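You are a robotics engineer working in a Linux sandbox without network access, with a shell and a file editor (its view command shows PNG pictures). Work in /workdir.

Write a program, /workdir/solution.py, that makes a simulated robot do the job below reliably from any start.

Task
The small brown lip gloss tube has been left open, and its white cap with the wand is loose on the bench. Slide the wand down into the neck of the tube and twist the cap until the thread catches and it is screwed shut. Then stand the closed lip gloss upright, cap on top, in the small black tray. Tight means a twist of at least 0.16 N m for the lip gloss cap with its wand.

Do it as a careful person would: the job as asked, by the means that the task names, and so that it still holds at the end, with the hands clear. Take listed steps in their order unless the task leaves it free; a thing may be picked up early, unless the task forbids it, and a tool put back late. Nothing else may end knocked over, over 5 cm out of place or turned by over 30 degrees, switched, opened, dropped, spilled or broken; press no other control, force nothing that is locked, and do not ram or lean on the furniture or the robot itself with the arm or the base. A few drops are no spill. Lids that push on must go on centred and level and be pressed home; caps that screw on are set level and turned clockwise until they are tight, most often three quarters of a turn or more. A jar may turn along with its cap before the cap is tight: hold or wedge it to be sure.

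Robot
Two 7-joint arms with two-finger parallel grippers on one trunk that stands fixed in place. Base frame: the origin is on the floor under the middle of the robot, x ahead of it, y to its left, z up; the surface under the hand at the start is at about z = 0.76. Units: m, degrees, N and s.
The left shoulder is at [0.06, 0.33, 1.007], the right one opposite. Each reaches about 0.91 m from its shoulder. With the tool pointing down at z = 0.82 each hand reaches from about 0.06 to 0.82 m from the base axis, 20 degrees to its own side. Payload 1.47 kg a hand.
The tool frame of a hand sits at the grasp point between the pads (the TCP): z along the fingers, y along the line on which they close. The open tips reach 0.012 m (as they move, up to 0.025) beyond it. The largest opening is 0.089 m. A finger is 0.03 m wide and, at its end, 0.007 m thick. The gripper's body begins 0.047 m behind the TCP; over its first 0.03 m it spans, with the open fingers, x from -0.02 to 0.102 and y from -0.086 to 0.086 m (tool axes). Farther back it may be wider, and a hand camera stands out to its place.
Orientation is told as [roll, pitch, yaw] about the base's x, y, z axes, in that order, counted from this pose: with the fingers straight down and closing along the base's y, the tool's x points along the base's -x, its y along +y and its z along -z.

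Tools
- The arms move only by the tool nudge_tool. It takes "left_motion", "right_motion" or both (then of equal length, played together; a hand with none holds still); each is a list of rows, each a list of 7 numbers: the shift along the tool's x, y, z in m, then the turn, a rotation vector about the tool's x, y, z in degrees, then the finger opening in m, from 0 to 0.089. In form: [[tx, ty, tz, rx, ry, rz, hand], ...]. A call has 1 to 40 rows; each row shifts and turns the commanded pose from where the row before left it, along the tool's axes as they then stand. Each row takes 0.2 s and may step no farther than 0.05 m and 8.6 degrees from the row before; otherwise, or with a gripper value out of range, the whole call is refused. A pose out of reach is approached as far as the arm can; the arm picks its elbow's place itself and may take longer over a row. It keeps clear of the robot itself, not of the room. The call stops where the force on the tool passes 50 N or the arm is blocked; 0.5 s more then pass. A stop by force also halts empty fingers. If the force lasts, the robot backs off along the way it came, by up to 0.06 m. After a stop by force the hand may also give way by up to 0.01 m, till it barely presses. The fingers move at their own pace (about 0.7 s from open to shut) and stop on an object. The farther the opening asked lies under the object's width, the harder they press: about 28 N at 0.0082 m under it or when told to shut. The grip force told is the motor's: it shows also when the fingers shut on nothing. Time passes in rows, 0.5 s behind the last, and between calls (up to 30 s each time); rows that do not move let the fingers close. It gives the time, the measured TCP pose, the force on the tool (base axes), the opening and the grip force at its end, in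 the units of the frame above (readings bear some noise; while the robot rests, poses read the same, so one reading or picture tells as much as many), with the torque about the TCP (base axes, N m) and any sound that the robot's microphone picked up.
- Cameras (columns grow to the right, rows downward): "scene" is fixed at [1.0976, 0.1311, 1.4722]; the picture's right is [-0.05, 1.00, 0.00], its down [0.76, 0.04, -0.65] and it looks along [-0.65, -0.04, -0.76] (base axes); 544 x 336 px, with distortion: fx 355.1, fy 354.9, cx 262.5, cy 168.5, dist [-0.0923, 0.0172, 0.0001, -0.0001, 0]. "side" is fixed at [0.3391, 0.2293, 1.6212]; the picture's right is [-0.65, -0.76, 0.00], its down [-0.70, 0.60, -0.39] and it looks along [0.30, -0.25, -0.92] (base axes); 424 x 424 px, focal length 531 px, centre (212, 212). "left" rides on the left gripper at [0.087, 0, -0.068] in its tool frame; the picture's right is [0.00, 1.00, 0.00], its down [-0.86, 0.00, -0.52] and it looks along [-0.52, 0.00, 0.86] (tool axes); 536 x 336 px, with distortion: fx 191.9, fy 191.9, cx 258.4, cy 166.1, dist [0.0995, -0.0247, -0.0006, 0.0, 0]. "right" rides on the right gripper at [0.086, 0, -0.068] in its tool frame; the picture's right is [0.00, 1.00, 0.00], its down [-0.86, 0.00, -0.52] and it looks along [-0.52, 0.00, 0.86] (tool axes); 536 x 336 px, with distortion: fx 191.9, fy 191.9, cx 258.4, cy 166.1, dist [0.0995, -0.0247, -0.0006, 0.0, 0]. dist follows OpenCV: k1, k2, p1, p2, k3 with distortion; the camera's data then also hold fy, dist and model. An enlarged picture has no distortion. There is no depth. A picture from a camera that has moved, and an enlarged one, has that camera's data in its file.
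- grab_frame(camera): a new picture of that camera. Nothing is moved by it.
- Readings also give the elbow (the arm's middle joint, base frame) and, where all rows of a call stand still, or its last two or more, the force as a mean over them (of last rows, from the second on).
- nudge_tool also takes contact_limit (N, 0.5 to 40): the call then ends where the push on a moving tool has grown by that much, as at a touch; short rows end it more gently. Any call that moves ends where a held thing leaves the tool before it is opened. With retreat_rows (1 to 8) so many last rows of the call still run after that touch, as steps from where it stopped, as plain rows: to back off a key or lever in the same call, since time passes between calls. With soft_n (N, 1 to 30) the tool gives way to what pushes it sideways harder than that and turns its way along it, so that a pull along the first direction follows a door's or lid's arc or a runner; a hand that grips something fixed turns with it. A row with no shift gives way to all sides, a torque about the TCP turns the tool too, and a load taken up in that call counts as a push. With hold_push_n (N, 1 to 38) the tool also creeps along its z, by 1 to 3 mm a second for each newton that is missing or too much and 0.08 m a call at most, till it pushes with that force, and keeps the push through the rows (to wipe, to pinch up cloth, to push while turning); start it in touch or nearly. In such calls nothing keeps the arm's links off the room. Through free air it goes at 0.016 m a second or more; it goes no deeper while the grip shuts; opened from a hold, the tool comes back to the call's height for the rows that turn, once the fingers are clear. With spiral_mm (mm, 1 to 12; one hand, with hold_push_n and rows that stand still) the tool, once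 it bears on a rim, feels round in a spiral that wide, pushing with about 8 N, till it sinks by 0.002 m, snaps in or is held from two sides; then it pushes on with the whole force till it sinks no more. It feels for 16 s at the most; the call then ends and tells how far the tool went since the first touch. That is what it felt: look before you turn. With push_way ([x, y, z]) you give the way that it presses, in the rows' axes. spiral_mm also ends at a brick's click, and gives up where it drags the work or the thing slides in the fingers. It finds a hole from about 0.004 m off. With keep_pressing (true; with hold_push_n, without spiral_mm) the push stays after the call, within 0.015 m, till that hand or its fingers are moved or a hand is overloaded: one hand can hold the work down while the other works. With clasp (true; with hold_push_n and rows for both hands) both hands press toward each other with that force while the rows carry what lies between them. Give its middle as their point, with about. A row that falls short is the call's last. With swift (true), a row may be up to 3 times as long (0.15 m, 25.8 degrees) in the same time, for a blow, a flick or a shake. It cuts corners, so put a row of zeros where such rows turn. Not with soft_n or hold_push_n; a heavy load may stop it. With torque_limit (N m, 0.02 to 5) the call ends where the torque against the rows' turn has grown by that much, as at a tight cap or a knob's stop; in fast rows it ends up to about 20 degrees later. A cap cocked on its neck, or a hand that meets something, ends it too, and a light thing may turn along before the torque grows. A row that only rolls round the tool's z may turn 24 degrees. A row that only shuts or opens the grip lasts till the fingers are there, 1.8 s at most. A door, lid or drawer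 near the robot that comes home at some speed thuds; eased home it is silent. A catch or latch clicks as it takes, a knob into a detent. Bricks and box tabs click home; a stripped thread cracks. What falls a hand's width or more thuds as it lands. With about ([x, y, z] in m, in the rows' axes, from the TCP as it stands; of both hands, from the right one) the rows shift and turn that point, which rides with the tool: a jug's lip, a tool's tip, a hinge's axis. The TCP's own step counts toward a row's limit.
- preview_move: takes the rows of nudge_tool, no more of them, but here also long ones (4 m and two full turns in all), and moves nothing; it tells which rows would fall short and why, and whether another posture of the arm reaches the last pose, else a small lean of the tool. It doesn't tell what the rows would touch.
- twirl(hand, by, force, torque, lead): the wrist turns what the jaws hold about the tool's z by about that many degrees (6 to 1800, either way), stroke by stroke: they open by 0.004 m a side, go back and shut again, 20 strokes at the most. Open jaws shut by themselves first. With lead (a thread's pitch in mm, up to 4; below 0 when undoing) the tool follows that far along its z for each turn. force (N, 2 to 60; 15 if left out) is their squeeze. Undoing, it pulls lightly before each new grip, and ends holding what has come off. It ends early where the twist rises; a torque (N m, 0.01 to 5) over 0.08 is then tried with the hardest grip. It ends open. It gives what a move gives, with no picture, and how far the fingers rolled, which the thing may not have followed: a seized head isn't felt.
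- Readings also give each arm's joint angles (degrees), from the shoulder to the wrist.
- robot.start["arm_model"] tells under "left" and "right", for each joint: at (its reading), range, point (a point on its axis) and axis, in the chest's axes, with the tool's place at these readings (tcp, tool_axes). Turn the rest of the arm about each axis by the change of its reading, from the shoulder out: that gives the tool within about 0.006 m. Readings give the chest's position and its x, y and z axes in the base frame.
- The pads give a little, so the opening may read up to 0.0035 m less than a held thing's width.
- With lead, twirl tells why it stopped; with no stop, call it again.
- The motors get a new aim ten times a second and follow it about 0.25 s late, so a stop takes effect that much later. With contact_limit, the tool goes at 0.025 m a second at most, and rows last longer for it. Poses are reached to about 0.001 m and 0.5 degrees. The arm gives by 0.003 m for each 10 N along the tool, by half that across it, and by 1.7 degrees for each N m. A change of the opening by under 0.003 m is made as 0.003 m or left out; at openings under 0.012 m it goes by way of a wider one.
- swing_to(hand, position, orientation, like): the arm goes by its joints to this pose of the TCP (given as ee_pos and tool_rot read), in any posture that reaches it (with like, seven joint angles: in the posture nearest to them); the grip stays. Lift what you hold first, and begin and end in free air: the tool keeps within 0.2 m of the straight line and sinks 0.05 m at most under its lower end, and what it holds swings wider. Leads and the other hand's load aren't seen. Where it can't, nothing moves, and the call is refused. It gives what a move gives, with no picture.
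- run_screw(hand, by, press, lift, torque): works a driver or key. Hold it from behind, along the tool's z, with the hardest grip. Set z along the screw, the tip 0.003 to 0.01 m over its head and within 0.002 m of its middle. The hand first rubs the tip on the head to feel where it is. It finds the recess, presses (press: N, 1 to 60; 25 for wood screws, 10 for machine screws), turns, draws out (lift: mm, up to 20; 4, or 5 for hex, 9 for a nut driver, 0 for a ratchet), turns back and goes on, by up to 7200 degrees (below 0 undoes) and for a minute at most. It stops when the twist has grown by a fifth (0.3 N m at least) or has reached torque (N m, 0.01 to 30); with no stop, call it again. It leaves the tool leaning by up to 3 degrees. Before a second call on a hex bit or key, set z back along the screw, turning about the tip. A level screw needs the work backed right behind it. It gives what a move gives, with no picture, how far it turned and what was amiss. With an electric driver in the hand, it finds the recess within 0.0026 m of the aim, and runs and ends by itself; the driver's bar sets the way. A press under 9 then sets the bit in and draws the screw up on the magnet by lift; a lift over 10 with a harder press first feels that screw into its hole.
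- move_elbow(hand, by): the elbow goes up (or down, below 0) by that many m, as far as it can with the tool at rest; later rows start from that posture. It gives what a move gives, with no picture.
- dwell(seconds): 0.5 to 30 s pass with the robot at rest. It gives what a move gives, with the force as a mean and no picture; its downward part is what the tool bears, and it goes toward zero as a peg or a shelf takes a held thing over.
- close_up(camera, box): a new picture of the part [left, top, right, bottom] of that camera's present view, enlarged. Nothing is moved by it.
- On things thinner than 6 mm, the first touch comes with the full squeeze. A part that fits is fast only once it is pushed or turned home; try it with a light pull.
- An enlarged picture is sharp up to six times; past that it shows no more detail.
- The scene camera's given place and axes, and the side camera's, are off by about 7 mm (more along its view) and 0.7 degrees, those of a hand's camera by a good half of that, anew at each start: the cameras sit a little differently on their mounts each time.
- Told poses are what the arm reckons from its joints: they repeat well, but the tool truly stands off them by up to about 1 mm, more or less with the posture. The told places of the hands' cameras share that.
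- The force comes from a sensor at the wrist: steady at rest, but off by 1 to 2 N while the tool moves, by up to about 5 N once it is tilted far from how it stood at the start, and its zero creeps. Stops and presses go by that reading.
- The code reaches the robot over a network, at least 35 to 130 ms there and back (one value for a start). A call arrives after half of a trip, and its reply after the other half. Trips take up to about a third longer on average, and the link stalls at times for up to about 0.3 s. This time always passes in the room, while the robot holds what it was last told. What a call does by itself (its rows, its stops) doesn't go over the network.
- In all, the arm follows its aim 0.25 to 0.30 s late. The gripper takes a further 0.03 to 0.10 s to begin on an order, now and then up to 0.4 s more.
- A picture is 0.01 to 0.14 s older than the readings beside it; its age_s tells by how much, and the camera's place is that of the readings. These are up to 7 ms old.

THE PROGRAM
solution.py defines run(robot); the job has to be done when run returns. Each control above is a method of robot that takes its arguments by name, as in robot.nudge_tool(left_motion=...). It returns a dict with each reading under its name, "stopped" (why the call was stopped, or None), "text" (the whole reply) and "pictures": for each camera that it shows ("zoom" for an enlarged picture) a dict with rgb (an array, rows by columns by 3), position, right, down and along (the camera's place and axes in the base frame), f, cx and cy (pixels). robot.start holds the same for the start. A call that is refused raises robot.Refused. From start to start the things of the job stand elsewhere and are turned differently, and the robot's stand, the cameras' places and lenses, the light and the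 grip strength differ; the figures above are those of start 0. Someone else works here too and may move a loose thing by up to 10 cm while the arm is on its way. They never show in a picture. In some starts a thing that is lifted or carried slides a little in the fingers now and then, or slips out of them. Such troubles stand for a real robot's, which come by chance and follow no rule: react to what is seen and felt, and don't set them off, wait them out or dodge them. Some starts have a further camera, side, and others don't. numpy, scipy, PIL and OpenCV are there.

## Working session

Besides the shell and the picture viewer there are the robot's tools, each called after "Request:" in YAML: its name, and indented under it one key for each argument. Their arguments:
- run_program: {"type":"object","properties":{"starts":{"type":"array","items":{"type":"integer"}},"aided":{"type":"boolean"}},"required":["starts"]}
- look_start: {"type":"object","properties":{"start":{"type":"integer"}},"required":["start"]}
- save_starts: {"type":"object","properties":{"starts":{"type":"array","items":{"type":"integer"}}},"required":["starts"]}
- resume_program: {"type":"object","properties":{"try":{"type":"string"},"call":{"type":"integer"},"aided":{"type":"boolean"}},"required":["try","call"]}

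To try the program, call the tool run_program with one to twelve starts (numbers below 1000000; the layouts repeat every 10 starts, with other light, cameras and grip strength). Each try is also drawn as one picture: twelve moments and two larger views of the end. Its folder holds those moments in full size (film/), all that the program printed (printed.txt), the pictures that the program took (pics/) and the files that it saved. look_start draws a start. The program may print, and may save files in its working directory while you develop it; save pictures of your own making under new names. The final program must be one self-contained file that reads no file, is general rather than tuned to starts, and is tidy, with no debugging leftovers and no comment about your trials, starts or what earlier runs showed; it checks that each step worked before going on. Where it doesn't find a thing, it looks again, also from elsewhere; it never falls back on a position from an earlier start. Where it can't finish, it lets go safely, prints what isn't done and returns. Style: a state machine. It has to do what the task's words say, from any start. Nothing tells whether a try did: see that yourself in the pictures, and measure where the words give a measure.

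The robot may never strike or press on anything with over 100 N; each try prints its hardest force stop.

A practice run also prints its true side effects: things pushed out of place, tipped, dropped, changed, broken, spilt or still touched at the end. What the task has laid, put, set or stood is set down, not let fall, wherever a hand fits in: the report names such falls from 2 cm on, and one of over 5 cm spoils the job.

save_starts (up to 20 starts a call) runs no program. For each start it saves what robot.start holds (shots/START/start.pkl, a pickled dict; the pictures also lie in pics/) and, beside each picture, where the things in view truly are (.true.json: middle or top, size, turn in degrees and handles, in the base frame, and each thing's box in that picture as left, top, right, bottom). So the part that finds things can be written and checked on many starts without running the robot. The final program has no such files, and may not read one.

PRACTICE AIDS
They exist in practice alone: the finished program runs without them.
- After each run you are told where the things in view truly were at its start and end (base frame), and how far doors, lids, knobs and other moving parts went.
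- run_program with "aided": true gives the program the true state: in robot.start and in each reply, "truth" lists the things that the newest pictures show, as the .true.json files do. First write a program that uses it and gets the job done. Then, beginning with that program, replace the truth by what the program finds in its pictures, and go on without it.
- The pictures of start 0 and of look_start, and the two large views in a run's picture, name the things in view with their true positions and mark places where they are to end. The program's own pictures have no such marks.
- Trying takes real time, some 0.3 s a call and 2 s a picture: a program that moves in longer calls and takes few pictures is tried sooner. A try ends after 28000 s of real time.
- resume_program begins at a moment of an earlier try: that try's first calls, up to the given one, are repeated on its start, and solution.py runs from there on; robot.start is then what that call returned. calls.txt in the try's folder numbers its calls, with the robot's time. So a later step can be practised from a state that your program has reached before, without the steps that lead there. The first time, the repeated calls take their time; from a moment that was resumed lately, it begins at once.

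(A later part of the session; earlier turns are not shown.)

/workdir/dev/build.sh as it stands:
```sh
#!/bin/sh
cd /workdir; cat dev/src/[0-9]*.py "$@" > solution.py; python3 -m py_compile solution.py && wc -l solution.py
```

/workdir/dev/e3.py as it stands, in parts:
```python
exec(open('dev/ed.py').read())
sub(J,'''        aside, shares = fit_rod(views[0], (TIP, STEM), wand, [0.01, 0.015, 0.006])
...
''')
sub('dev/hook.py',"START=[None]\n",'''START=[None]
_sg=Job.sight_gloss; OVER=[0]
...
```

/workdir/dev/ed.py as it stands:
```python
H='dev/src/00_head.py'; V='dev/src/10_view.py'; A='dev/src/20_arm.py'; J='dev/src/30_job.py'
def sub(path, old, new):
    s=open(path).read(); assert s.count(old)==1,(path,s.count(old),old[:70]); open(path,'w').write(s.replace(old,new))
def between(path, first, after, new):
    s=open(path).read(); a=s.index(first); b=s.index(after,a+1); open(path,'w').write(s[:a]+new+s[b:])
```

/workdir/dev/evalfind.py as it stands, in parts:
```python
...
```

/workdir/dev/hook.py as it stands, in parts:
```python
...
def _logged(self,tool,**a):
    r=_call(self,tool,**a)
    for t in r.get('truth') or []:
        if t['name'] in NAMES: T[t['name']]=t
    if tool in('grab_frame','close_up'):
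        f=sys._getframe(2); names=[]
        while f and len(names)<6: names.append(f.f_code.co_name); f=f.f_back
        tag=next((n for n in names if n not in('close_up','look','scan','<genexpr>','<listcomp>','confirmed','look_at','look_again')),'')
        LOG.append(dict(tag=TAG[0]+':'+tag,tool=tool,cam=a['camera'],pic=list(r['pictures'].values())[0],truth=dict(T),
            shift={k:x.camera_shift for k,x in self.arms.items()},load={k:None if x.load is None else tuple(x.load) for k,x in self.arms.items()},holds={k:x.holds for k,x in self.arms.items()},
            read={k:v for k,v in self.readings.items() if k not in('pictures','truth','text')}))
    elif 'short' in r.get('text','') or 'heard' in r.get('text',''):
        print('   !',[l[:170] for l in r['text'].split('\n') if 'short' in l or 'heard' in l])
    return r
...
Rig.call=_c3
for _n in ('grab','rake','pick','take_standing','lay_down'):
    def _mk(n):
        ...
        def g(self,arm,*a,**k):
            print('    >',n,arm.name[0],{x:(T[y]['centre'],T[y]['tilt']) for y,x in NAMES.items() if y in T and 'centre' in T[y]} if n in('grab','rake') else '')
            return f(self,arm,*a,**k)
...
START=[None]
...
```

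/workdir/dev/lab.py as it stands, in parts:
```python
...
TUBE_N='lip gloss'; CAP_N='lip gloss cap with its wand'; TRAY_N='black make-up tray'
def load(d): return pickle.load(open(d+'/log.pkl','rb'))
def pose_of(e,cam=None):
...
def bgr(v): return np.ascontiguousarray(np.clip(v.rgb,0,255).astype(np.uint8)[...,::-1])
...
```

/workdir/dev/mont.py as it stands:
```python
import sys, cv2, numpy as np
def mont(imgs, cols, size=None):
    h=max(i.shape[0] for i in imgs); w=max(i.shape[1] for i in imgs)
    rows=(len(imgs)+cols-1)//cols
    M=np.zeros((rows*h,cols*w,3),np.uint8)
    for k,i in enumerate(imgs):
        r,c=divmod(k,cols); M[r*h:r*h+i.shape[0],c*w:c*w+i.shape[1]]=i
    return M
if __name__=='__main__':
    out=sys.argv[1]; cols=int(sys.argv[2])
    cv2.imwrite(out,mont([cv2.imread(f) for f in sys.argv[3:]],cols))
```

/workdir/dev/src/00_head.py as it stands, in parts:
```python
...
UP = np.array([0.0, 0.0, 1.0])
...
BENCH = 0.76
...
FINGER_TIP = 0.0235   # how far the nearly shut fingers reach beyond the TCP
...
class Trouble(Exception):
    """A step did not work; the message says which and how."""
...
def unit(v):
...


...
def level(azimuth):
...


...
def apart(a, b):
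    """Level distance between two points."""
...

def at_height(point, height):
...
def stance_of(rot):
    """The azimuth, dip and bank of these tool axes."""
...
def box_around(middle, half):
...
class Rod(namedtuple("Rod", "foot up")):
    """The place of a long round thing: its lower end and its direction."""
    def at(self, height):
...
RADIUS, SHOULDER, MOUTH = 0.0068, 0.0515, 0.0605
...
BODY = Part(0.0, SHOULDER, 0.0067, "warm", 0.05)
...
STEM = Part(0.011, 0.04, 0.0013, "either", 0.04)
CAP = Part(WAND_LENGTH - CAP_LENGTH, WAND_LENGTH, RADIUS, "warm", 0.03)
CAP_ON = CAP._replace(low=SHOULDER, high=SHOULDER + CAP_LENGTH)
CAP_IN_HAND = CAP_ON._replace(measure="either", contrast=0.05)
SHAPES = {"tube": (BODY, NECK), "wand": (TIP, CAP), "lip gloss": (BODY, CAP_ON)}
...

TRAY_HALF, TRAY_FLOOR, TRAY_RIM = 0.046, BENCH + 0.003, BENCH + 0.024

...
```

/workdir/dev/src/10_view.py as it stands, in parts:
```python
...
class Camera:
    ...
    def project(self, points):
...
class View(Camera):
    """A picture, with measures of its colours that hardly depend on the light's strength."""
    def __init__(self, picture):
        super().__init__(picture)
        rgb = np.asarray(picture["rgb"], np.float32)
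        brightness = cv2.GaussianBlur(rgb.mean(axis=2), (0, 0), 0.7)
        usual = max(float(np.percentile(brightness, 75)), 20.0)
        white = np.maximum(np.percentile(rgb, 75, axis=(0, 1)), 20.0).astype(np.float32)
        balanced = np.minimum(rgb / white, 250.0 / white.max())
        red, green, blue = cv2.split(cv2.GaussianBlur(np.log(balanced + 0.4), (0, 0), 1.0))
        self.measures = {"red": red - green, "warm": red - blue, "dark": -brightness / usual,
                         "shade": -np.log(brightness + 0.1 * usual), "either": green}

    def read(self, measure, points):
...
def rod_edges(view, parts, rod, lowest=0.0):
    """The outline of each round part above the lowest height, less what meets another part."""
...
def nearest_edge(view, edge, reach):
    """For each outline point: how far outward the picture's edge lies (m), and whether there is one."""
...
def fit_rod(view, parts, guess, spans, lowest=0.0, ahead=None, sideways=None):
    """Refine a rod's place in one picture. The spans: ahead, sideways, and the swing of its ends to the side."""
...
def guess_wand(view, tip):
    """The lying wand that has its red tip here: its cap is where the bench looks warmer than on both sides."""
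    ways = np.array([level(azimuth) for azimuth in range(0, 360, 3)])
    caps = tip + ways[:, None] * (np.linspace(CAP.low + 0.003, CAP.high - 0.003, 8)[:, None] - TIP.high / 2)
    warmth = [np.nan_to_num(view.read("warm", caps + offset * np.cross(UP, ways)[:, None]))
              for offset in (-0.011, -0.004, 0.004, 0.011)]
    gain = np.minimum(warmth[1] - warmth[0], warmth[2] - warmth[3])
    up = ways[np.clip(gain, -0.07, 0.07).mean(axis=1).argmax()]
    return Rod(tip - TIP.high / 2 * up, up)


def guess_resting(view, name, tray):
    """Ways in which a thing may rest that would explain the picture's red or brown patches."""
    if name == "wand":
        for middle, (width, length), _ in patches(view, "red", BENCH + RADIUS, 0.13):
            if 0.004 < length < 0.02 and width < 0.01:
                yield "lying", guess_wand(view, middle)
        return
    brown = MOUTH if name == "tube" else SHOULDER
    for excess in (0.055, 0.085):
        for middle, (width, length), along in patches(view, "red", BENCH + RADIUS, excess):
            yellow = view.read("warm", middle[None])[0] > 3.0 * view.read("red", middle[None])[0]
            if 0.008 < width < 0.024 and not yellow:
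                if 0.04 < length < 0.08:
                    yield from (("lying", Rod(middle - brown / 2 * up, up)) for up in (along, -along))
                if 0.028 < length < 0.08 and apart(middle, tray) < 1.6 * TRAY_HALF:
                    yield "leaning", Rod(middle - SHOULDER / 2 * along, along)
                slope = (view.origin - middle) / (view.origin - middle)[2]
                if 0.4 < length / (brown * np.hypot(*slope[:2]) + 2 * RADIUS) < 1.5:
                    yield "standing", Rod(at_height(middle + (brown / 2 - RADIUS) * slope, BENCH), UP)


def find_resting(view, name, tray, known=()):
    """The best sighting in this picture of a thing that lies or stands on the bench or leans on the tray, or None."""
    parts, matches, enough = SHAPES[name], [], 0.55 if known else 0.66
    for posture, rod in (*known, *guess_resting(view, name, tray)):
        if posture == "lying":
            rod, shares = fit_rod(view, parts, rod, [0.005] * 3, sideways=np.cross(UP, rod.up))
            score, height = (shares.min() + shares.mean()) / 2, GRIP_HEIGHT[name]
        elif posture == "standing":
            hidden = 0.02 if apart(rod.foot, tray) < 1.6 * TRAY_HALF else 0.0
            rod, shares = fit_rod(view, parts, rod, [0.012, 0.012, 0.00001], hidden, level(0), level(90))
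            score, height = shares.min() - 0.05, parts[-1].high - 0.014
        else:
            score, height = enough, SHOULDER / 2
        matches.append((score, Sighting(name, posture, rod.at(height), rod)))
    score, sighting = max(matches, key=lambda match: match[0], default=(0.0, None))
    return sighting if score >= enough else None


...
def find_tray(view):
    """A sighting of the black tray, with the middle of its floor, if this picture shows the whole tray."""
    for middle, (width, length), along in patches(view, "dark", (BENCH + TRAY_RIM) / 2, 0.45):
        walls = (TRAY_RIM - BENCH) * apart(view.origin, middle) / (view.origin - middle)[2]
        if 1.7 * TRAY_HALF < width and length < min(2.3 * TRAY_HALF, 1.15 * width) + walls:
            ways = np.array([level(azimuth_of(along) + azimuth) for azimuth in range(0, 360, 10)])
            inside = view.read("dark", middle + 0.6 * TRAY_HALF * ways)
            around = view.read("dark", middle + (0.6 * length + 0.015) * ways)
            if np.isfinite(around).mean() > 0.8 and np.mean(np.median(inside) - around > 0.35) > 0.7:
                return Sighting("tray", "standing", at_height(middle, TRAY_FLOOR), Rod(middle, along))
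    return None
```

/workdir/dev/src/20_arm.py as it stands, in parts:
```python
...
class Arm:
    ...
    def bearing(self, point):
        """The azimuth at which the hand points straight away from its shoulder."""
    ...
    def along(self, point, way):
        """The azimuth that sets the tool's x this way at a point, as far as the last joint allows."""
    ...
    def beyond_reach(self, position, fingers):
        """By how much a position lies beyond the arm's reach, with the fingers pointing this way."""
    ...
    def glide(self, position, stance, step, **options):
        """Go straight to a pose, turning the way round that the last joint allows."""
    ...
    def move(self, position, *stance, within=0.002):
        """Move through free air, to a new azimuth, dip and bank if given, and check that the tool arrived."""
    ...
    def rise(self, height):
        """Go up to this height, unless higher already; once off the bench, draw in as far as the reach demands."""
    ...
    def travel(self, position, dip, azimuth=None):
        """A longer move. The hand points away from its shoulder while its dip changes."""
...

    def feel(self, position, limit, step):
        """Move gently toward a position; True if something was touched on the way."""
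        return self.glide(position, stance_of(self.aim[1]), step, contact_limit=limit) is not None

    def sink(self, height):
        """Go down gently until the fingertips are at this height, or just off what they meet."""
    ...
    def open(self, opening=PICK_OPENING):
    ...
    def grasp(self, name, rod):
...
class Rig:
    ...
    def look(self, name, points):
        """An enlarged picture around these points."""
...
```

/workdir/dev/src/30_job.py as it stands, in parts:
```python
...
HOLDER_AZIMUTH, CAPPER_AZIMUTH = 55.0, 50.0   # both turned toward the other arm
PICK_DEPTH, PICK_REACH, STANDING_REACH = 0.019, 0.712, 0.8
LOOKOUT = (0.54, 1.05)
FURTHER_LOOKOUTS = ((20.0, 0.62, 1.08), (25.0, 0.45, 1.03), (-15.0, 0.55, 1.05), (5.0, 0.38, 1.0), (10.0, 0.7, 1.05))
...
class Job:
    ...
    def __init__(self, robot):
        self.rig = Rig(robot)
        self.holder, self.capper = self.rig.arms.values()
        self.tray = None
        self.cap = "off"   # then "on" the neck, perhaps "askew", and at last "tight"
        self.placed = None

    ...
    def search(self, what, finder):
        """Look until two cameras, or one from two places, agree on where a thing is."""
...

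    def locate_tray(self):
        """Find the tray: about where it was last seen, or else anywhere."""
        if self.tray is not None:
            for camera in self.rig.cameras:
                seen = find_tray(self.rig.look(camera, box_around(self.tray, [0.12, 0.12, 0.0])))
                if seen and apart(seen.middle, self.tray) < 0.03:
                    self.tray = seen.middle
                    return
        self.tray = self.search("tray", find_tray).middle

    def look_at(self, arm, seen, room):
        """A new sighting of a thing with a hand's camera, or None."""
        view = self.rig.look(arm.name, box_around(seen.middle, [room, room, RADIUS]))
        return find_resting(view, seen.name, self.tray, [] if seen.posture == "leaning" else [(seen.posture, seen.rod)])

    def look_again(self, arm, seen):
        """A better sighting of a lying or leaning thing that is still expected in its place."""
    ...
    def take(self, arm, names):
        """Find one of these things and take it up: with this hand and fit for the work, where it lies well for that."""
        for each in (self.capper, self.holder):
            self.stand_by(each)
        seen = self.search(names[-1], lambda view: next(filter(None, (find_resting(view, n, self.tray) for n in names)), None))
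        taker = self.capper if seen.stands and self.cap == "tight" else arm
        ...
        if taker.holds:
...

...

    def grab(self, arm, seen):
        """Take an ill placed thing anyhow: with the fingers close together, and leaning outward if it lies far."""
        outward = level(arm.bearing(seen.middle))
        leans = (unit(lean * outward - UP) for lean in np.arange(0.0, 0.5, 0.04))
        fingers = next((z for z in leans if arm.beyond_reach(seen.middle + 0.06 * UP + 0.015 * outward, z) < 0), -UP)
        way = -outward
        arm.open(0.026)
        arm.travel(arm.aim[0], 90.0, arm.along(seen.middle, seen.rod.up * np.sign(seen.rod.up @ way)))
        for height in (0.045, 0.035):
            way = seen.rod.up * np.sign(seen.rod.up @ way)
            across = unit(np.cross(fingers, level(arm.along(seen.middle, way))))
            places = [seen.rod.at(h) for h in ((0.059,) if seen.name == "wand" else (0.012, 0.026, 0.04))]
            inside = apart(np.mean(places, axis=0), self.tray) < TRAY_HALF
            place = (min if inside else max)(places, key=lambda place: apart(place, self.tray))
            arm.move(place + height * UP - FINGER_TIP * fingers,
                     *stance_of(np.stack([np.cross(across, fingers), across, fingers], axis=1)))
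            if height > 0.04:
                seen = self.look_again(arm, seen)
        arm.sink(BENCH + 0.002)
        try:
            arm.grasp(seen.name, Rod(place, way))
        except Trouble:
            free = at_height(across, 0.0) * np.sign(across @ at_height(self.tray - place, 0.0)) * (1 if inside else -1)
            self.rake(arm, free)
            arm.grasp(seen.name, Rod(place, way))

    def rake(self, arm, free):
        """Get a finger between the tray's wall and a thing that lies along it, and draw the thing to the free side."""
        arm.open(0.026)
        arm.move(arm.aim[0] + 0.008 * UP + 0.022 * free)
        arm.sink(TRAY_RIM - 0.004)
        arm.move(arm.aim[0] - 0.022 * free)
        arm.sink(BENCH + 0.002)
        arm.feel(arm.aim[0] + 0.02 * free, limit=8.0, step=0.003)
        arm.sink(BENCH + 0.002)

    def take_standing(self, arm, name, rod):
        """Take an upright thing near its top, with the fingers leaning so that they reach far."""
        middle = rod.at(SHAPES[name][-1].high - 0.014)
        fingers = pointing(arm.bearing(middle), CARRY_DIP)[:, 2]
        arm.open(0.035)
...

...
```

```bash
cd /workdir; cp -r dev/src dev/src_v3; cat > dev/e4.py <<'E'
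exec(open('dev/ed.py').read())
between(V,'''            if 0.008 < width < 0.024 and not yellow:''','''def find_resting''','''            if not 0.008 < width < 0.024 or yellow:
                continue
            slope = (view.origin - middle) / (view.origin - middle)[2]
            lift = TRAY_FLOOR - BENCH if apart(middle, tray) < TRAY_HALF else 0.0
            if 0.04 < length < 0.08:
                yield from (("lying", Rod(middle + lift * slope - brown / 2 * up, up)) for up in (along, -along))
            if 0.028 < length < 0.08 and apart(middle, tray) < 1.8 * TRAY_HALF:
                yield "leaning", Rod(middle + 0.009 * slope - SHOULDER / 2 * along, along)
            if 0.4 < length / (brown * np.hypot(*slope[:2]) + 2 * RADIUS) < 1.5:
                foot = middle + (brown / 2 - RADIUS) * slope
                yield "standing", Rod(at_height(foot, TRAY_FLOOR if apart(foot, tray) < TRAY_HALF else BENCH), UP)


''')
sub(H,"TRAY_HALF, TRAY_FLOOR, TRAY_RIM = 0.046, BENCH + 0.003, BENCH + 0.024","TRAY_HALF, TRAY_FLOOR, TRAY_RIM = 0.046, BENCH + 0.0035, BENCH + 0.024")
sub(V,'"""A sighting of the black tray, with the middle of its floor, if this picture shows the whole tray."""','"""A sighting of the black tray, if this picture shows all of it: the middle of its floor and a rod along a side."""')
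between(J,"    def locate_tray(self):","    def look_at(self",'''    def glance_at_tray(self, cameras):
        """Take the tray's place from the first of these cameras that shows it about where it was; False if none does."""
        for camera in cameras:
            seen = find_tray(self.rig.look(camera, box_around(self.tray, [0.12, 0.12, 0.0])))
            if seen and apart(seen.middle, self.tray) < 0.03:
                self.tray, self.tray_side = seen.middle, seen.rod.up
                return True
        return False

    def locate_tray(self):
        """Find the tray: about where it was last seen, or else anywhere."""
        if self.tray is None or not self.glance_at_tray(self.rig.cameras):
            seen = self.search("tray", find_tray)
            self.tray, self.tray_side = seen.middle, seen.rod.up

    def beyond_rim(self, points):
        """How far outside the tray's rim these points lie, seen from above; below 0 inside."""
        axes = np.array([self.tray_side, np.cross(UP, self.tray_side)])
        return np.abs((points - self.tray) @ axes.T).max(axis=-1) - TRAY_HALF

    def finger_room(self, place, way):
        """How far the tray's walls are from narrowly opened fingers around a rod that lies this way."""
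        outline = self.beyond_rim(place + box_around(0.0, [0.015, 0.018, 0.0]) @ np.array([way, np.cross(UP, way), UP]))
        return max(outline.min(), -0.003 - outline.max())

''')
sub(J,"        self.tray = None\n","        self.tray, self.tray_side = None, None\n")
sub(J,'''        seen = self.search(names[-1], lambda''','''        self.glance_at_tray(self.rig.cameras)
        seen = self.search(names[-1], lambda''')
between(J,"    def grab(self, arm, seen):","    def take_standing(",'''    def grab(self, arm, seen):
        """Take an ill placed thing anyhow: where the fingers have most room, or where it may lean on the tray's rim."""
        self.glance_at_tray([arm.name])
        arm.open(GRAB_OPENING)
        way = seen.rod.up * np.sign(seen.rod.up @ (arm.shoulder - seen.middle))
        arm.travel(arm.aim[0], 90.0, arm.along(seen.middle, way))
        arm.hover(seen.middle, way, BENCH + 0.052)
        seen = self.look_again(arm, seen)
        way = seen.rod.up * np.sign(seen.rod.up @ way)
        heights = (0.054, 0.064) if seen.name == "wand" else (0.012, 0.019, 0.026, 0.033, 0.04)
        roomiest = max(map(seen.rod.at, heights), key=lambda place: self.finger_room(place, way))
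        places = [roomiest] if self.finger_room(roomiest, way) > -0.004 else []
        for end in (way, -way):
            line = seen.rod.at(np.mean(heights)) + np.arange(0.0, 0.058, 0.002)[:, None] * end
            places += list(line[1:][np.diff(self.beyond_rim(line) > 0)][:1] - 0.006 * end)
        for place in places:
            arm.hover(place, way, BENCH + 0.044)
            arm.sink(BENCH + 0.002)
            try:
                return arm.grasp(seen.name, Rod(place, way))
            except Trouble:
                arm.open(GRAB_OPENING)
                arm.hover(place, way, BENCH + 0.044)
        if self.finger_room(roomiest, way) < 0.005:
            self.roll_off_wall(arm, roomiest, way)
        raise Trouble(f"the {arm.name} hand could not get hold of the {seen.name}")

    def roll_off_wall(self, arm, place, way):
        """Set the shut fingertips on a thing that lies along the tray's wall, and roll it toward the free side."""
        free = max(np.cross([UP, -UP], way), key=lambda side: self.finger_room(place + 0.01 * side, way))
        arm.open(0.0)
        arm.hover(place + 0.01 * free, way, BENCH + 0.044)
        arm.sink(TRAY_RIM - 0.004)
        arm.move(arm.aim[0] - 0.014 * free)
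        arm.sink(BENCH + RADIUS)
        arm.glide(arm.aim[0] + 0.018 * free, stance_of(arm.aim[1]), 0.001, hold_push_n=3.0)
        arm.aim = arm.pose
        arm.rise(0.9)

''')
sub(J,"PICK_DEPTH, PICK_REACH, STANDING_REACH = 0.019, 0.712, 0.8\n","PICK_DEPTH, PICK_REACH, STANDING_REACH, GRAB_OPENING = 0.019, 0.712, 0.8, 0.023\n")
sub(A,"    def feel(self, position",'''    def hover(self, place, way, height):
        """Hold the fingertips at this height over a rod that lies this way; the hand leans outward if it is far."""
        outward = level(self.bearing(place))
        farthest = at_height(place, BENCH + 0.07) + 0.015 * outward
        leans = (unit(lean * outward - UP) for lean in np.arange(0.0, 0.5, 0.04))
        fingers = next((lean for lean in leans if self.beyond_reach(farthest, lean) < 0), -UP)
        across = unit(np.cross(fingers, level(self.along(place, way))))
        rot = np.stack([np.cross(across, fingers), across, fingers], axis=1)
        self.move(at_height(place, height) - FINGER_TIP * fingers, *stance_of(rot))

    def feel(self, position''')
sub('dev/hook.py',"('grab','rake','pick'","('grab','roll_off_wall','pick'")
sub('dev/hook.py',"n in('grab','rake')","n in('grab','roll_off_wall')")
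sub('dev/hook.py',"{x:(T[y]['centre'],T[y]['tilt']) for y,x in NAMES.items() if y in T and 'centre' in T[y]}","{x:(T[y].get('centre') or T[y]['top'],T[y].get('tilt',T[y]['yaw'])) for y,x in NAMES.items() if y in T}")
sub('dev/hook.py',"'look_at','look_again')","'look_at','look_again','glance_at_tray')")
E
python3 dev/e4.py;  python3 dev/intray.py 'runs/032_*' | cut -d'|' -f1; grep -n "" runs/032_start3/calls.txt | sed -n '560,640p' | awk '{printf "%s %s; ",$1,$2}'; grep -n "take_stock\|take_tube " runs/032_start3/trace.txt | cut -c1-40
```

```text
start24 75 oser 75 leaning al -9 lat -3 ang 2 L30 L50 S20 L83 L80 L83 L70 
start24 76 grab 75 leaning al -11 lat -2 ang 0 L63 L51 S30 L64 L51 S30 
start24 102 oser 109 lying al -21 lat -2 ang 1 L92 L97 L92 L97 
start24 103 grab 109 leaning al -18 lat 0 ang -0 L51 L56 S70 L52 L56 S80 
start24 139 oser 0 standing  S99 S99 
start3 209 oser 0 standing  S99 
start3 210 oser 0 standing  S88 
start3 234 oser 0 standing  S97 S97 
start3 248 oser 74 leaning al -0 lat -2 ang -1 L91 L95 L91 L94 
start3 249 grab 74 leaning al 3 lat -1 ang -1 L63 L76 S70 L63 L76 S70 
start3 262 oser 75 leaning al -1 lat -2 ang 0 L91 L95 L91 L92 
start3 263 grab 75 leaning al -9 lat -0 ang 2 L40 L45 S10 L40 L45 S20 
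start3 276 oser 75 leaning al -7 lat 1 ang 1 L90 L94 L90 L94 
start3 277 grab 75 leaning al 3 lat -1 ang -0 L72 L74 S40 L72 L74 S40 
start3 290 oser 75 leaning al -6 lat 2 ang -2 L90 L94 L90 L94 
start3 291 grab 75 leaning al 5 lat -2 ang -2 L62 L65 S40 S21 
start3 395 oser 90 leaning al -6 lat 1 ang -1 L90 L93 L90 L93 
start3 396 oser 90 leaning al -7 lat 1 ang 1 L90 L83 S60 L90 L93 S60 
start3 397 grab 90 leaning al -3 lat -2 ang 0 L31 L63 S51 S52 
start3 430 oser 90 leaning al -6 lat -1 ang 0 L40 L53 L50 L53 
start3 431 oser 90 leaning al -5 lat 1 ang 1 L90 L93 L90 L93 S53 
start3 432 oser 90 leaning al -6 lat -0 ang 1 L40 L53 L50 L53 
start3 433 oser 90 leaning al -5 lat 1 ang 0 L90 L93 L90 L93 
start3 434 oser 90 leaning al -6 lat -0 ang 1 L50 L53 L50 L53 
start5 77 oser 0 None  S96 S66 
start5 78 oser 0 None  S96 S96 
start5 79 oser 0 None  S95 L20 L23 S10 S95 
start5 100 oser 73 leaning al -8 lat -1 ang -3 L75 L70 L74 L60 
start5 101 grab 73 leaning al 2 lat 0 ang -5 L33 L52 S71 S61 L51 L52 S61 
start5 114 oser 90 lying al -10 lat -2 ang 1 L97 L90 L98 L90 
start5 115 grab 90 leaning al -4 lat -0 ang 2 L85 L63 S54 L76 L64 S54 
start5 152 oser 0 standing  S99 
start6 85 oser 0 None  S92 S92 
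start6 86 oser 0 leaning  S69 S69 
start6 87 oser 0 standing  S97 S98 
start6 91 oser 0 None  S95 S93 
start6 92 oser 0 leaning  S95 S95 
start6 93 grab 0 standing  L63 L30 S99 L63 L30 S99 
560:560 572.7; 561:561 572.7; 562:562 573.9; 563:563 576.0; 564:564 576.9; 565:565 578.1; 566:566 579.3; 567:567 580.1; 568:568 581.6; 569:569 582.5; 570:570 583.3; 571:571 584.4; 572:572 585.3; 573:573 587.3; 574:574 589.0; 575:575 589.8; 576:576 590.8; 577:577 592.0; 578:578 592.9; 579:579 593.7; 580:580 595.1; 581:581 598.1; 582:582 598.9; 583:583 600.5; 584:584 601.3; 585:585 602.1; 586:586 603.0; 587:587 603.0; 588:588 603.3; 589:589 603.5; 590:590 603.6; 591:591 603.8; 592:592 604.1; 593:593 604.3; 594:594 604.5; 595:595 604.7; 596:596 605.0; 597:597 605.2; 598:598 605.5; 599:599 606.5; 600:600 607.4; 601:601 610.8; 602:602 610.9; 603:603 612.1; 604:604 617.8; 605:605 619.4; 606:606 619.5; 607:607 620.6; 608:608 622.7; 609:609 623.5; 610:610 624.8; 611:611 626.0; 612:612 626.8; 613:613 628.6; 614:614 629.4; 615:615 630.2; 616:616 631.4; 617:617 632.2; 618:618 634.2; 619:619 636.8; 620:620 637.6; 621:621 638.6; 622:622 639.9; 623:623 640.7; 624:624 641.7; 625:625 643.1; 626:626 645.8; 627:627 646.6; 628:628 648.2; 629:629 649.0; 630:630 649.8; 631:631 650.6; 632:632 650.7; 633:633 651.0; 634:634 651.1; 635:635 651.3; 636:636 651.5; 637:637 651.7; 638:638 651.9; 639:639 652.1; 640:640 652.3; 3:[10s pic22] take_tube l[2, 0, -2, 108,
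7:[33s pic28] take_stock l[15, 18, 22, 1
8:[45s pic28] take_tube l[0, 0, 0, 108, 
21:[110s pic55] take_stock l[23, 45, -8,
27:[134s pic57] take_stock l[11, 35, -10
28:[142s pic57] take_tube l[0, 0, 0, 108
33:[177s pic73] take_tube l[-1, 0, 1, 10
41:[231s pic95] take_stock l[43, 45, -43
42:take_stock: the wand slipped out of t
43:[233s pic95] take_stock l[43, 45, -43
44:[244s pic95] take_tube l[12, 0, -12, 
52:[308s pic150] take_stock l[-7, 45, 24
53:[322s pic150] take_tube l[48, 0, -48,
73:[436s pic177] take_stock l[-42, 38, 4
74:[450s pic177] take_tube l[28, 0, -28,
80:[498s pic212] take_stock l[-22, 31, 2
81:[512s pic212] take_tube l[47, 0, -47,
87:[544s pic236] take_stock l[-48, 43, 5
88:[558s pic236] take_tube l[38, 0, -38,
97:[591s pic250] take_stock l[38, 0, -38
98:[601s pic250] take_tube l[38, 0, -38,
107:[639s pic264] take_stock l[38, 0, -3
108:[649s pic264] take_tube l[37, 0, -38
117:[694s pic278] take_stock l[37, 0, -3
118:[705s pic278] take_tube l[37, 0, -37
127:[746s pic292] take_stock l[71, 60, -
128:[759s pic292] take_tube l[5, 0, -5, 
132:[859s pic398] take_stock l[50, 52, 2
133:[871s pic398] take_tube l[3, 0, -3, 
```

```bash
cd /workdir; cat > dev/q.py <<'E'
exec(open('dev/lab.py').read())
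ims=[]
for d,ii in (('5',(77,78,79,152)),('6',(85,86,91,92))):
    log=load('runs/032_start'+d)
    for i in ii:
        e=log[i]; v=View(e['pic']); v.rgb=np.array(e['pic']['rgb']); v.origin=v.origin+pose_of(e)[1]@e['shift'][e['cam']]; tray=np.array(e['truth'][TRAY_N]['top'])
        g=[r for p,r in guess_resting(v,'lip gloss',tray) if p=='standing'][0]
        r,s=fit_rod(v,SHAPES['lip gloss'],g,[0.012,0.012,0.00001],0.02,level(0),level(90))
        r2,s2=fit_rod(v,(BODY,CAP_IN_HAND),g,[0.012,0.012,0.00001],0.02,level(0),level(90))
        c=np.array(e['truth'][TUBE_N]['centre'])
        print(d,i,(g.foot-c)[:2]*1000,(r.foot-c)[:2]*1000,s,(r2.foot-c)[:2]*1000,s2,e['shift'][e['cam']]*1000)
        im=bgr(v); p=v.project(r.at(0.04)).astype(int); K=5
        crop=cv2.resize(cv2.getRectSubPix(im,(80,80),tuple(map(float,p))),None,fx=K,fy=K,interpolation=cv2.INTER_CUBIC)
        for ed in rod_edges(v,SHAPES['lip gloss'],r,0.02):
            o,f=nearest_edge(v,ed,0.001)
            for q,sn,ok in zip(ed.pixels,ed.seen,f&(np.abs(o)<max(0.0007,1.5/ed.scale))):
                if sn: cv2.circle(crop,tuple(((q-p+40)*K).astype(int)),2,(0,255,0) if ok else (0,0,255),-1)
        ims.append(crop)
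cv2.imwrite('dev/m.png',mont(ims,4))
E
python3 dev/q.py
```

```text
5 77 [-1.52  2.14] [-3.61  4.74] [1.   0.69] [ 1.02 -0.26] [0.93 1.  ] [-3.22  1.49  3.86]
5 78 [-0.11 -2.17] [-8.02 -3.59] [1.   0.62] [ 1.13 -1.97] [0.94 1.  ] [-3.22  1.49  3.86]
5 79 [-0.36 -3.48] [-1.01 -2.15] [1.   0.58] [-1.11 -3.  ] [1.   0.79] [-3.22  1.49  3.86]
5 152 [ 1.01 -2.2 ] [ 2.14 -1.85] [1.   0.96] [ 1.59 -1.92] [1. 1.] [-3.22  1.49  3.86]
6 85 [-1.46  3.55] [-1.09  4.21] [1.   0.29] [-0.55  0.19] [0.67 1.  ] [ 0.42  1.62 -6.94]
6 86 [-2.54  1.16] [-0.61  1.63] [0.62 1.  ] [-9.93 -3.5 ] [1.   0.73] [ 0.42  1.62 -6.94]
6 91 [-2.   2.5] [-1.25  5.63] [1.  0.5] [-0.93 -0.25] [0.86 1.  ] [ 0.42  1.62 -6.94]
6 92 [-2.29  0.74] [-8.17 -1.87] [1.   0.54] [-10.42  -2.88] [1.   0.81] [ 0.42  1.62 -6.94]
```

View /workdir/dev/m.png

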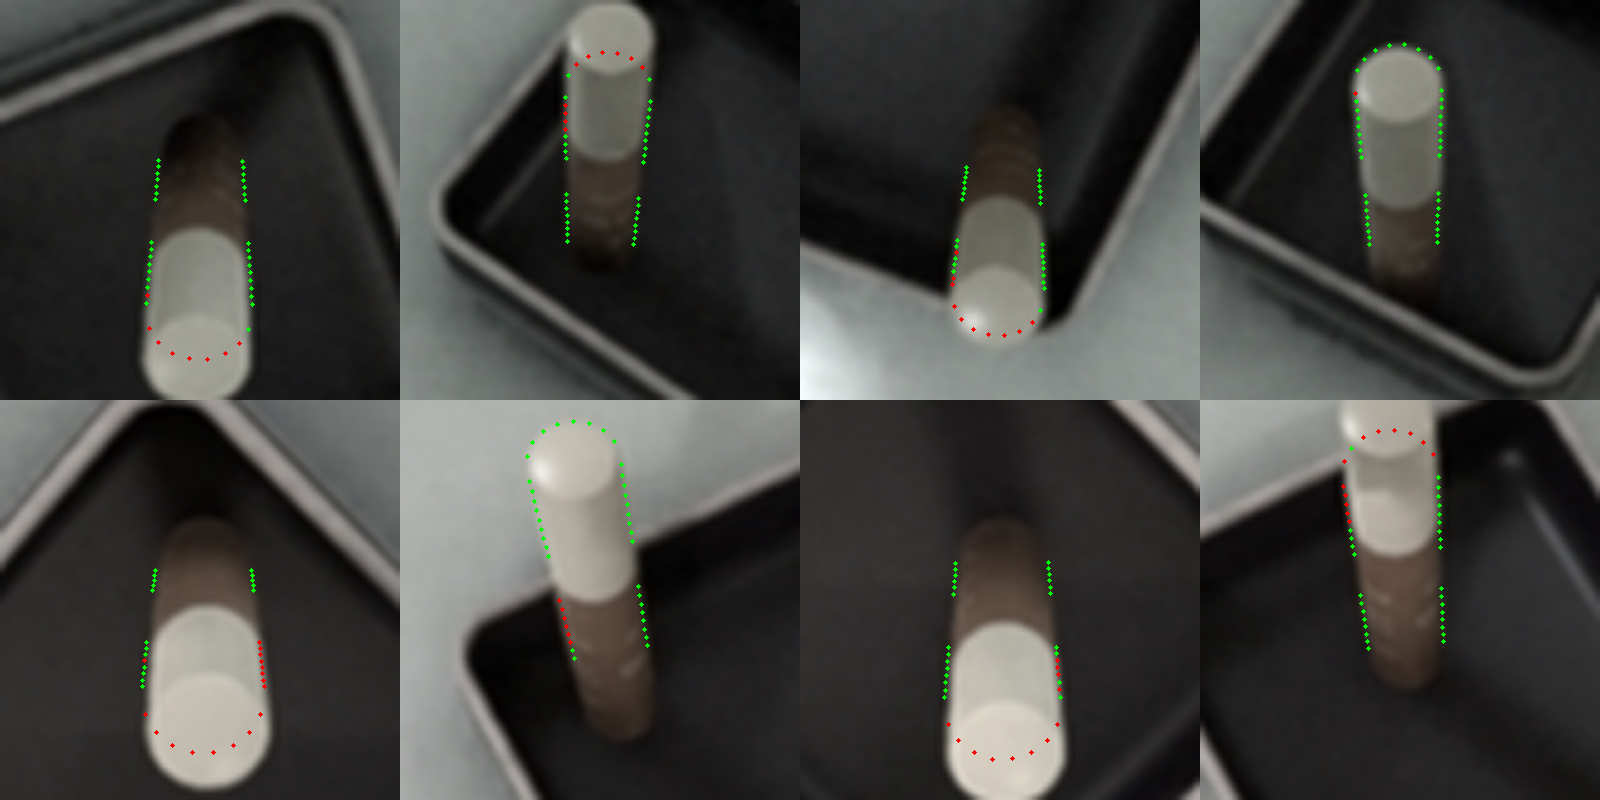

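```bash
cd /workdir; python3 dev/mkset.py 'runs/019_*' 'runs/02[0-8]_*' 'runs/03[12]_*'; python3 dev/evalfind.py > dev/before.txt & cp dev/src/10_view.py /tmp/v_old.py; sleep 5; cat > dev/e5.py <<'E'
exec(open('dev/ed.py').read())
sub(V,'''            rod, shares = fit_rod(view, parts, rod, [0.012, 0.012, 0.00001], hidden, level(0), level(90))
''','''            upright = [CAP_AGAINST_ALL if part is CAP_ON else part for part in parts]
            rod, shares = fit_rod(view, upright, rod, [0.006, 0.006, 0.00001], hidden, level(0), level(90))
''')
for p in (H,J):
    s=open(p).read(); open(p,'w').write(s.replace('CAP_IN_HAND','CAP_AGAINST_ALL'))
E
python3 dev/e5.py; python3 dev/evalfind.py > dev/after.txt; wait; cat dev/before.txt; echo; cat dev/after.txt; python3 dev/intray.py 'runs/032_*' | cut -d'|' -f1 | awk '($4==0) != ($5=="standing")'
```

```text
1662 633
028_start31:65 right tube lying miss [ 0.59 -0.25  0.77] None 1503
031_start9:83 right tube standing miss [ 0.6  -0.14  0.79] None 1426
032_start5:77 right lip gloss standing miss [ 0.57 -0.22  0.79] None 1268
032_start5:78 right lip gloss standing miss [ 0.57 -0.22  0.79] None 1017
032_start5:79 right lip gloss standing miss [ 0.57 -0.22  0.79] None 1112
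032_start6:85 right lip gloss standing miss [ 0.66 -0.1   0.79] None 1467
032_start6:86 right lip gloss standing POSTURE [ 0.66 -0.1   0.79] ('leaning', array([ 0.66, -0.1 ,  0.78])) 1137
032_start6:91 right lip gloss standing miss [ 0.67 -0.13  0.79] None 1399
032_start6:92 right lip gloss standing POSTURE [ 0.67 -0.13  0.79] ('leaning', array([ 0.67, -0.12,  0.78])) 1145
lip gloss leaning far POSTURE 1; lip gloss leaning far miss 1; lip gloss leaning far ok 11; lip gloss leaning near ok 12; lip gloss lying far miss 7; lip gloss lying far ok 69; lip gloss lying near ok 57; lip gloss standing far POSTURE 8; lip gloss standing far miss 16; lip gloss standing far ok 13; lip gloss standing near POSTURE 2; lip gloss standing near miss 5; lip gloss standing near ok 10; tube lying far ok 100; tube lying near miss 1; tube lying near ok 157; tube standing far POSTURE 5; tube standing far miss 19; tube standing far ok 31; tube standing near miss 1; tube standing near ok 8; wand lying far miss 32; wand lying far ok 48; wand lying near ok 79

028_start31:65 right tube lying miss [ 0.59 -0.25  0.77] None 1503
031_start9:83 right tube standing miss [ 0.6  -0.14  0.79] None 1426
032_start6:85 right lip gloss standing miss [ 0.66 -0.1   0.79] None 1467
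032_start6:86 right lip gloss standing POSTURE [ 0.66 -0.1   0.79] ('leaning', array([ 0.66, -0.1 ,  0.78])) 1137
032_start6:99 left lip gloss standing miss [0.53 0.   0.79] None 1233
032_start6:100 left lip gloss standing miss [0.53 0.   0.79] None 883
lip gloss leaning far miss 1; lip gloss leaning far ok 12; lip gloss leaning near ok 12; lip gloss lying far miss 7; lip gloss lying far ok 69; lip gloss lying near ok 57; lip gloss standing far POSTURE 13; lip gloss standing far miss 14; lip gloss standing far ok 12; lip gloss standing near POSTURE 1; lip gloss standing near miss 3; lip gloss standing near ok 13; tube lying far ok 100; tube lying near miss 1; tube lying near ok 157; tube standing far POSTURE 5; tube standing far miss 19; tube standing far ok 31; tube standing near miss 1; tube standing near ok 8; wand lying far miss 32; wand lying far ok 48; wand lying near ok 79
start6 85 oser 0 None  S69 S69 
start6 86 oser 0 leaning  S96 S96 
```

```bash
cd /workdir; cat > dev/e6.py <<'E'
exec(open('dev/ed.py').read())
sub(V,'''            upright = [CAP_AGAINST_ALL if part is CAP_ON else part for part in parts]
            rod, shares = fit_rod(view, upright, rod''','''            rod, shares = fit_rod(view, parts, rod''')
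for p in (H,J):
    s=open(p).read(); open(p,'w').write(s.replace('CAP_AGAINST_ALL','CAP_IN_HAND'))
sub(H,'WAND_LENGTH, RADIUS, "warm", 0.03)','WAND_LENGTH, RADIUS, "cream", 0.03)')
sub(V,'''"shade": -np.log(brightness + 0.1 * usual), "either": green}''','''"cream": red - blue + 0.3 * np.minimum(green + 0.25, 0.0),
                         "shade": -np.log(brightness + 0.1 * usual), "either": green}''')
sub(V,'''np.nan_to_num(view.read("warm", caps +''','''np.nan_to_num(view.read("cream", caps +''')
E
python3 dev/e6.py; python3 dev/evalfind.py & python3 dev/intray.py 'runs/032_*' | cut -d'|' -f1 > dev/after.txt; wait; cat dev/after.txt
```

```text
019_start24:36 left wand lying FALSE [ 0.51 -0.05  0.77] ('lying', array([0.93, 0.  , 0.77])) 3976
025_start24:27 left wand lying FALSE [ 0.51 -0.05  0.77] ('lying', array([0.93, 0.  , 0.77])) 4020
028_start31:65 right tube lying miss [ 0.59 -0.25  0.77] None 1503
031_start9:83 right tube standing miss [ 0.6  -0.14  0.79] None 1426
032_start24:21 left wand lying FALSE [ 0.51 -0.05  0.77] ('lying', array([0.93, 0.01, 0.77])) 3815
032_start24:27 left wand lying FALSE [ 0.51 -0.05  0.77] ('lying', array([0.93, 0.01, 0.77])) 3962
032_start5:77 right lip gloss standing miss [ 0.57 -0.22  0.79] None 1268
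032_start5:78 right lip gloss standing miss [ 0.57 -0.22  0.79] None 1017
032_start6:85 right lip gloss standing miss [ 0.66 -0.1   0.79] None 1467
032_start6:91 right lip gloss standing miss [ 0.67 -0.13  0.79] None 1399
032_start6:93 right lip gloss standing POSTURE [ 0.67 -0.13  0.79] ('leaning', array([ 0.67, -0.12,  0.78])) 1918
lip gloss leaning far miss 1; lip gloss leaning far ok 12; lip gloss leaning near ok 12; lip gloss lying far miss 7; lip gloss lying far ok 69; lip gloss lying near ok 57; lip gloss standing far POSTURE 6; lip gloss standing far miss 14; lip gloss standing far ok 19; lip gloss standing near POSTURE 1; lip gloss standing near miss 4; lip gloss standing near ok 12; tube lying far ok 100; tube lying near miss 1; tube lying near ok 157; tube standing far POSTURE 5; tube standing far miss 19; tube standing far ok 31; tube standing near miss 1; tube standing near ok 8; wand lying far FALSE 4; wand lying far miss 32; wand lying far ok 48; wand lying near ok 79
start24 75 oser 75 leaning al -9 lat -3 ang 2 L30 L50 S00 L84 L71 L82 L71 
start24 76 grab 75 leaning al -11 lat -2 ang 0 L54 L21 S20 L54 L42 S20 
start24 102 oser 109 lying al -21 lat -2 ang 1 L92 L97 L92 L97 
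start24 103 grab 109 leaning al -18 lat 0 ang -0 L50 L46 S81 L43 L56 S70 
start24 139 oser 0 standing  S99 S99 
start3 209 oser 0 standing  S99 
start3 210 oser 0 standing  S99 
start3 234 oser 0 standing  S98 S98 
start3 248 oser 74 leaning al -0 lat -2 ang -1 L74 L95 L74 L95 
start3 249 grab 74 leaning al 3 lat -1 ang -1 L64 L63 S80 L64 L73 S80 
start3 262 oser 75 leaning al -1 lat -2 ang 0 L90 L95 L90 L95 
start3 263 grab 75 leaning al -9 lat -0 ang 2 L40 L55 S10 L40 L45 S10 
start3 276 oser 75 leaning al -7 lat 1 ang 1 L90 L95 L90 L95 
start3 277 grab 75 leaning al 3 lat -1 ang -0 L72 L74 S60 L72 L74 S50 
start3 290 oser 75 leaning al -6 lat 2 ang -2 L90 L93 L90 L93 
start3 291 grab 75 leaning al 5 lat -2 ang -2 L62 L63 S40 S05 
start3 395 oser 90 leaning al -6 lat 1 ang -1 L90 L84 L80 L84 
start3 396 oser 90 leaning al -7 lat 1 ang 1 L90 L75 S52 L90 L85 S52 
start3 397 grab 90 leaning al -3 lat -2 ang 0 L32 L37 S30 S44 
start3 430 oser 90 leaning al -6 lat -1 ang 0 L41 L67 L51 L57 
start3 431 oser 90 leaning al -5 lat 1 ang 1 L90 L93 L90 L93 S72 
start3 432 oser 90 leaning al -6 lat -0 ang 1 L50 L57 L50 L57 
start3 433 oser 90 leaning al -5 lat 1 ang 0 L90 L93 L90 L93 
start3 434 oser 90 leaning al -6 lat -0 ang 1 L50 L57 L50 L57 
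start5 77 oser 0 None  S96 S64 
start5 78 oser 0 None  S76 S76 
start5 79 oser 0 standing  S97 L20 L21 S10 S97 
start5 100 oser 73 leaning al -8 lat -1 ang -3 L75 L70 L74 L70 
start5 101 grab 73 leaning al 2 lat 0 ang -5 L54 L32 S62 S51 L53 L52 S61 
start5 114 oser 90 lying al -10 lat -2 ang 1 L98 L90 L98 L90 
start5 115 grab 90 lying al -8 lat -0 ang 1 L87 L64 S54 L79 L91 S53 
start5 152 oser 0 standing  S97 
start6 85 oser 0 None  S96 S96 
start6 86 oser 0 standing  S98 S69 
start6 87 oser 0 standing  S98 S98 
start6 91 oser 0 None  S93 S93 
start6 92 oser 0 standing  S97 S97 
start6 93 grab 0 leaning  L53 L30 S96 L53 L30 S96 
```

```bash
cd /workdir; cat > dev/e7.py <<'E'
exec(open('dev/ed.py').read())
sub(H,'WAND_LENGTH, RADIUS, "cream", 0.03)','WAND_LENGTH, RADIUS, "warm", 0.03)')
sub(V,'''"cream": red - blue + 0.3 * np.minimum(green + 0.25, 0.0),
                         "shade"''','''"shade"''')
sub(V,'''np.nan_to_num(view.read("cream", caps +''','''np.nan_to_num(view.read("warm", caps +''')
between(V,'''        elif posture == "standing":
            hidden''','''        else:
            score, height = enough''','''        elif posture == "standing":
            at_tray = apart(rod.foot, tray) < 1.4 * TRAY_HALF
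            shape = [ANY_CAP_ON if at_tray and part is CAP_ON else part for part in parts]
            rod, shares = fit_rod(view, shape, rod, [0.006, 0.006, 0.00001], 0.02 * at_tray, level(0), level(90))
            score, height = (shares.min() + shares.mean()) / 2 - 0.05, parts[-1].high - 0.014
''')
for p in (H,J):
    s=open(p).read(); open(p,'w').write(s.replace('CAP_IN_HAND','ANY_CAP_ON'))
E
python3 dev/e7.py; python3 dev/evalfind.py & python3 dev/intray.py 'runs/032_*' | cut -d'|' -f1 > dev/after.txt; wait; cat dev/after.txt | grep S | cut -c1-30,48-100
```

```text
028_start31:65 right tube lying miss [ 0.59 -0.25  0.77] None 1503
031_start9:83 right tube standing miss [ 0.6  -0.14  0.79] None 1426
lip gloss leaning far POSTURE 1; lip gloss leaning far miss 1; lip gloss leaning far ok 11; lip gloss leaning near ok 12; lip gloss lying far miss 7; lip gloss lying far ok 69; lip gloss lying near ok 57; lip gloss standing far POSTURE 9; lip gloss standing far miss 12; lip gloss standing far ok 19; lip gloss standing near ok 17; tube lying far ok 100; tube lying near miss 1; tube lying near ok 157; tube standing far POSTURE 4; tube standing far miss 18; tube standing far ok 33; tube standing near miss 1; tube standing near ok 8; wand lying far miss 32; wand lying far ok 48; wand lying near ok 79
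start24 75 oser 75 leaning al 30 L50 S00 L83 L80 L83 L70 
start24 76 grab 75 leaning al L63 L51 S40 L64 L51 S40 
start24 103 grab 109 leaning a0 L51 L56 S81 L52 L56 S71 
start24 139 oser 0 standing  S
start3 209 oser 0 standing  S9
start3 210 oser 0 standing  S9
start3 234 oser 0 standing  S9
start3 249 grab 74 leaning al 63 L76 S33 L63 L76 S53 
start3 263 grab 75 leaning al 40 L45 S30 L40 L45 S41 
start3 277 grab 75 leaning al 72 L74 S50 L72 L74 S60 
start3 291 grab 75 leaning al 62 L65 S50 S03 
start3 396 oser 90 leaning al 0 L83 S61 L90 L93 S61 
start3 397 grab 90 leaning al 31 L63 S34 S44 
start3 431 oser 90 leaning al 0 L93 L90 L93 S64 
start5 77 oser 0 standing  S99
start5 78 oser 0 standing  S99
start5 79 oser 0 standing  S97
start5 101 grab 73 leaning al 3 L52 S71 S50 L51 L52 S71 
start5 115 grab 90 leaning al 85 L63 S55 L76 L64 S55 
start5 152 oser 0 standing  S9
start6 85 oser 0 standing  S69
start6 86 oser 0 standing  S96
start6 87 oser 0 standing  S98
start6 91 oser 0 standing  S89
start6 92 oser 0 standing  S98
start6 93 grab 0 standing  L63S99 
```

```bash
cd /workdir; head -30 dev/x1.py; for t in 558 649 705 871; do awk -v t=$t '$2>=t-0.5 && !d {print; d=1}' runs/032_start3/calls.txt; done; awk '$2>=555 && $2<=561' runs/032_start3/calls.txt
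```

```text
def run(robot):
    np.set_printoptions(precision=3, suppress=True, linewidth=200)
    rig=Rig(robot); c,h=rig.arms['left'],rig.arms['right']; h.opening=0.0
    def truth():
        r=rig.call('close_up',camera='right',box=[200,100,330,182]); t={x['name']:x for x in r['truth']}
        a,b=t['lip gloss']['yaw'],t['lip gloss cap with its wand']['yaw']; return int(a),int(wrap(a-b))
    home=c.aim[0].copy()
    def back(by=60):
        c.open(0.022); c.aim=c.pose; c.move(home,c.bearing(WORK)+by,90.0)
    def A():
        back(); c.shut(); c.play([[0,0,0,0,0,24]]*5); return truth()
    def B():
        back(); c.opening=0.0; c.play([[0,0,0,0,0,24]]*6); return truth()
    def C():
        back(); c.shut(); c.play([[0,0,0,3,0,0]]); c.play([[0,0,0,0,0,12]]*3); return truth()+(np.round(c.read('wrist_torque'),2).tolist(),)
    print('A',[A() for _ in range(10)])
    print('B',[B() for _ in range(8)])
    for _ in range(2):
        r=rig.call('twirl',hand='left',by=200.0,force=30.0,torque=0.25); print(r['stopped'][-40:],truth())
    print('C',[C() for _ in range(3)])
    back()
    z=[]
    for _ in range(12): rig.call('dwell',seconds=0.5); z.append(c.read('wrist_torque')[2])
    print(np.array(z))
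    c.shut(); 
    for lim in (0.10,0.12,0.14,0.16,0.18):
        c.aim=c.pose; a=stance_of(c.pose[1])[0]; s=c.play([[0,0,0,0,0,6]]*4,torque_limit=lim); print(lim,bool(s),round(a-stance_of(c.pose[1])[0],1),end='; '); back(); c.shut()
538 557.7 s swing_to
629 649.0 s nudge_tool
673 704.8 s nudge_tool
869 870.7 s nudge_tool
536 555.4 s nudge_tool
537 556.2 s nudge_tool
538 557.7 s swing_to
539 558.5 s nudge_tool
540 559.4 s nudge_tool
541 560.2 s nudge_tool
542 560.3 s close_up
543 560.5 s close_up
544 560.7 s close_up
545 560.9 s close_up
```

```bash
cd /workdir; cat > dev/c.py <<'E'

def _st(job):
    job.locate_tray(); job.cap='tight'
    job.capper,job.holder=sorted(job.rig.arms.values(),key=lambda arm: apart(arm.shoulder,job.tray))
    job.get_ready=job.take_tube
START[0]=_st
E
dev/build.sh dev/hook.py dev/c.py
```

```text
1305 solution.py
```

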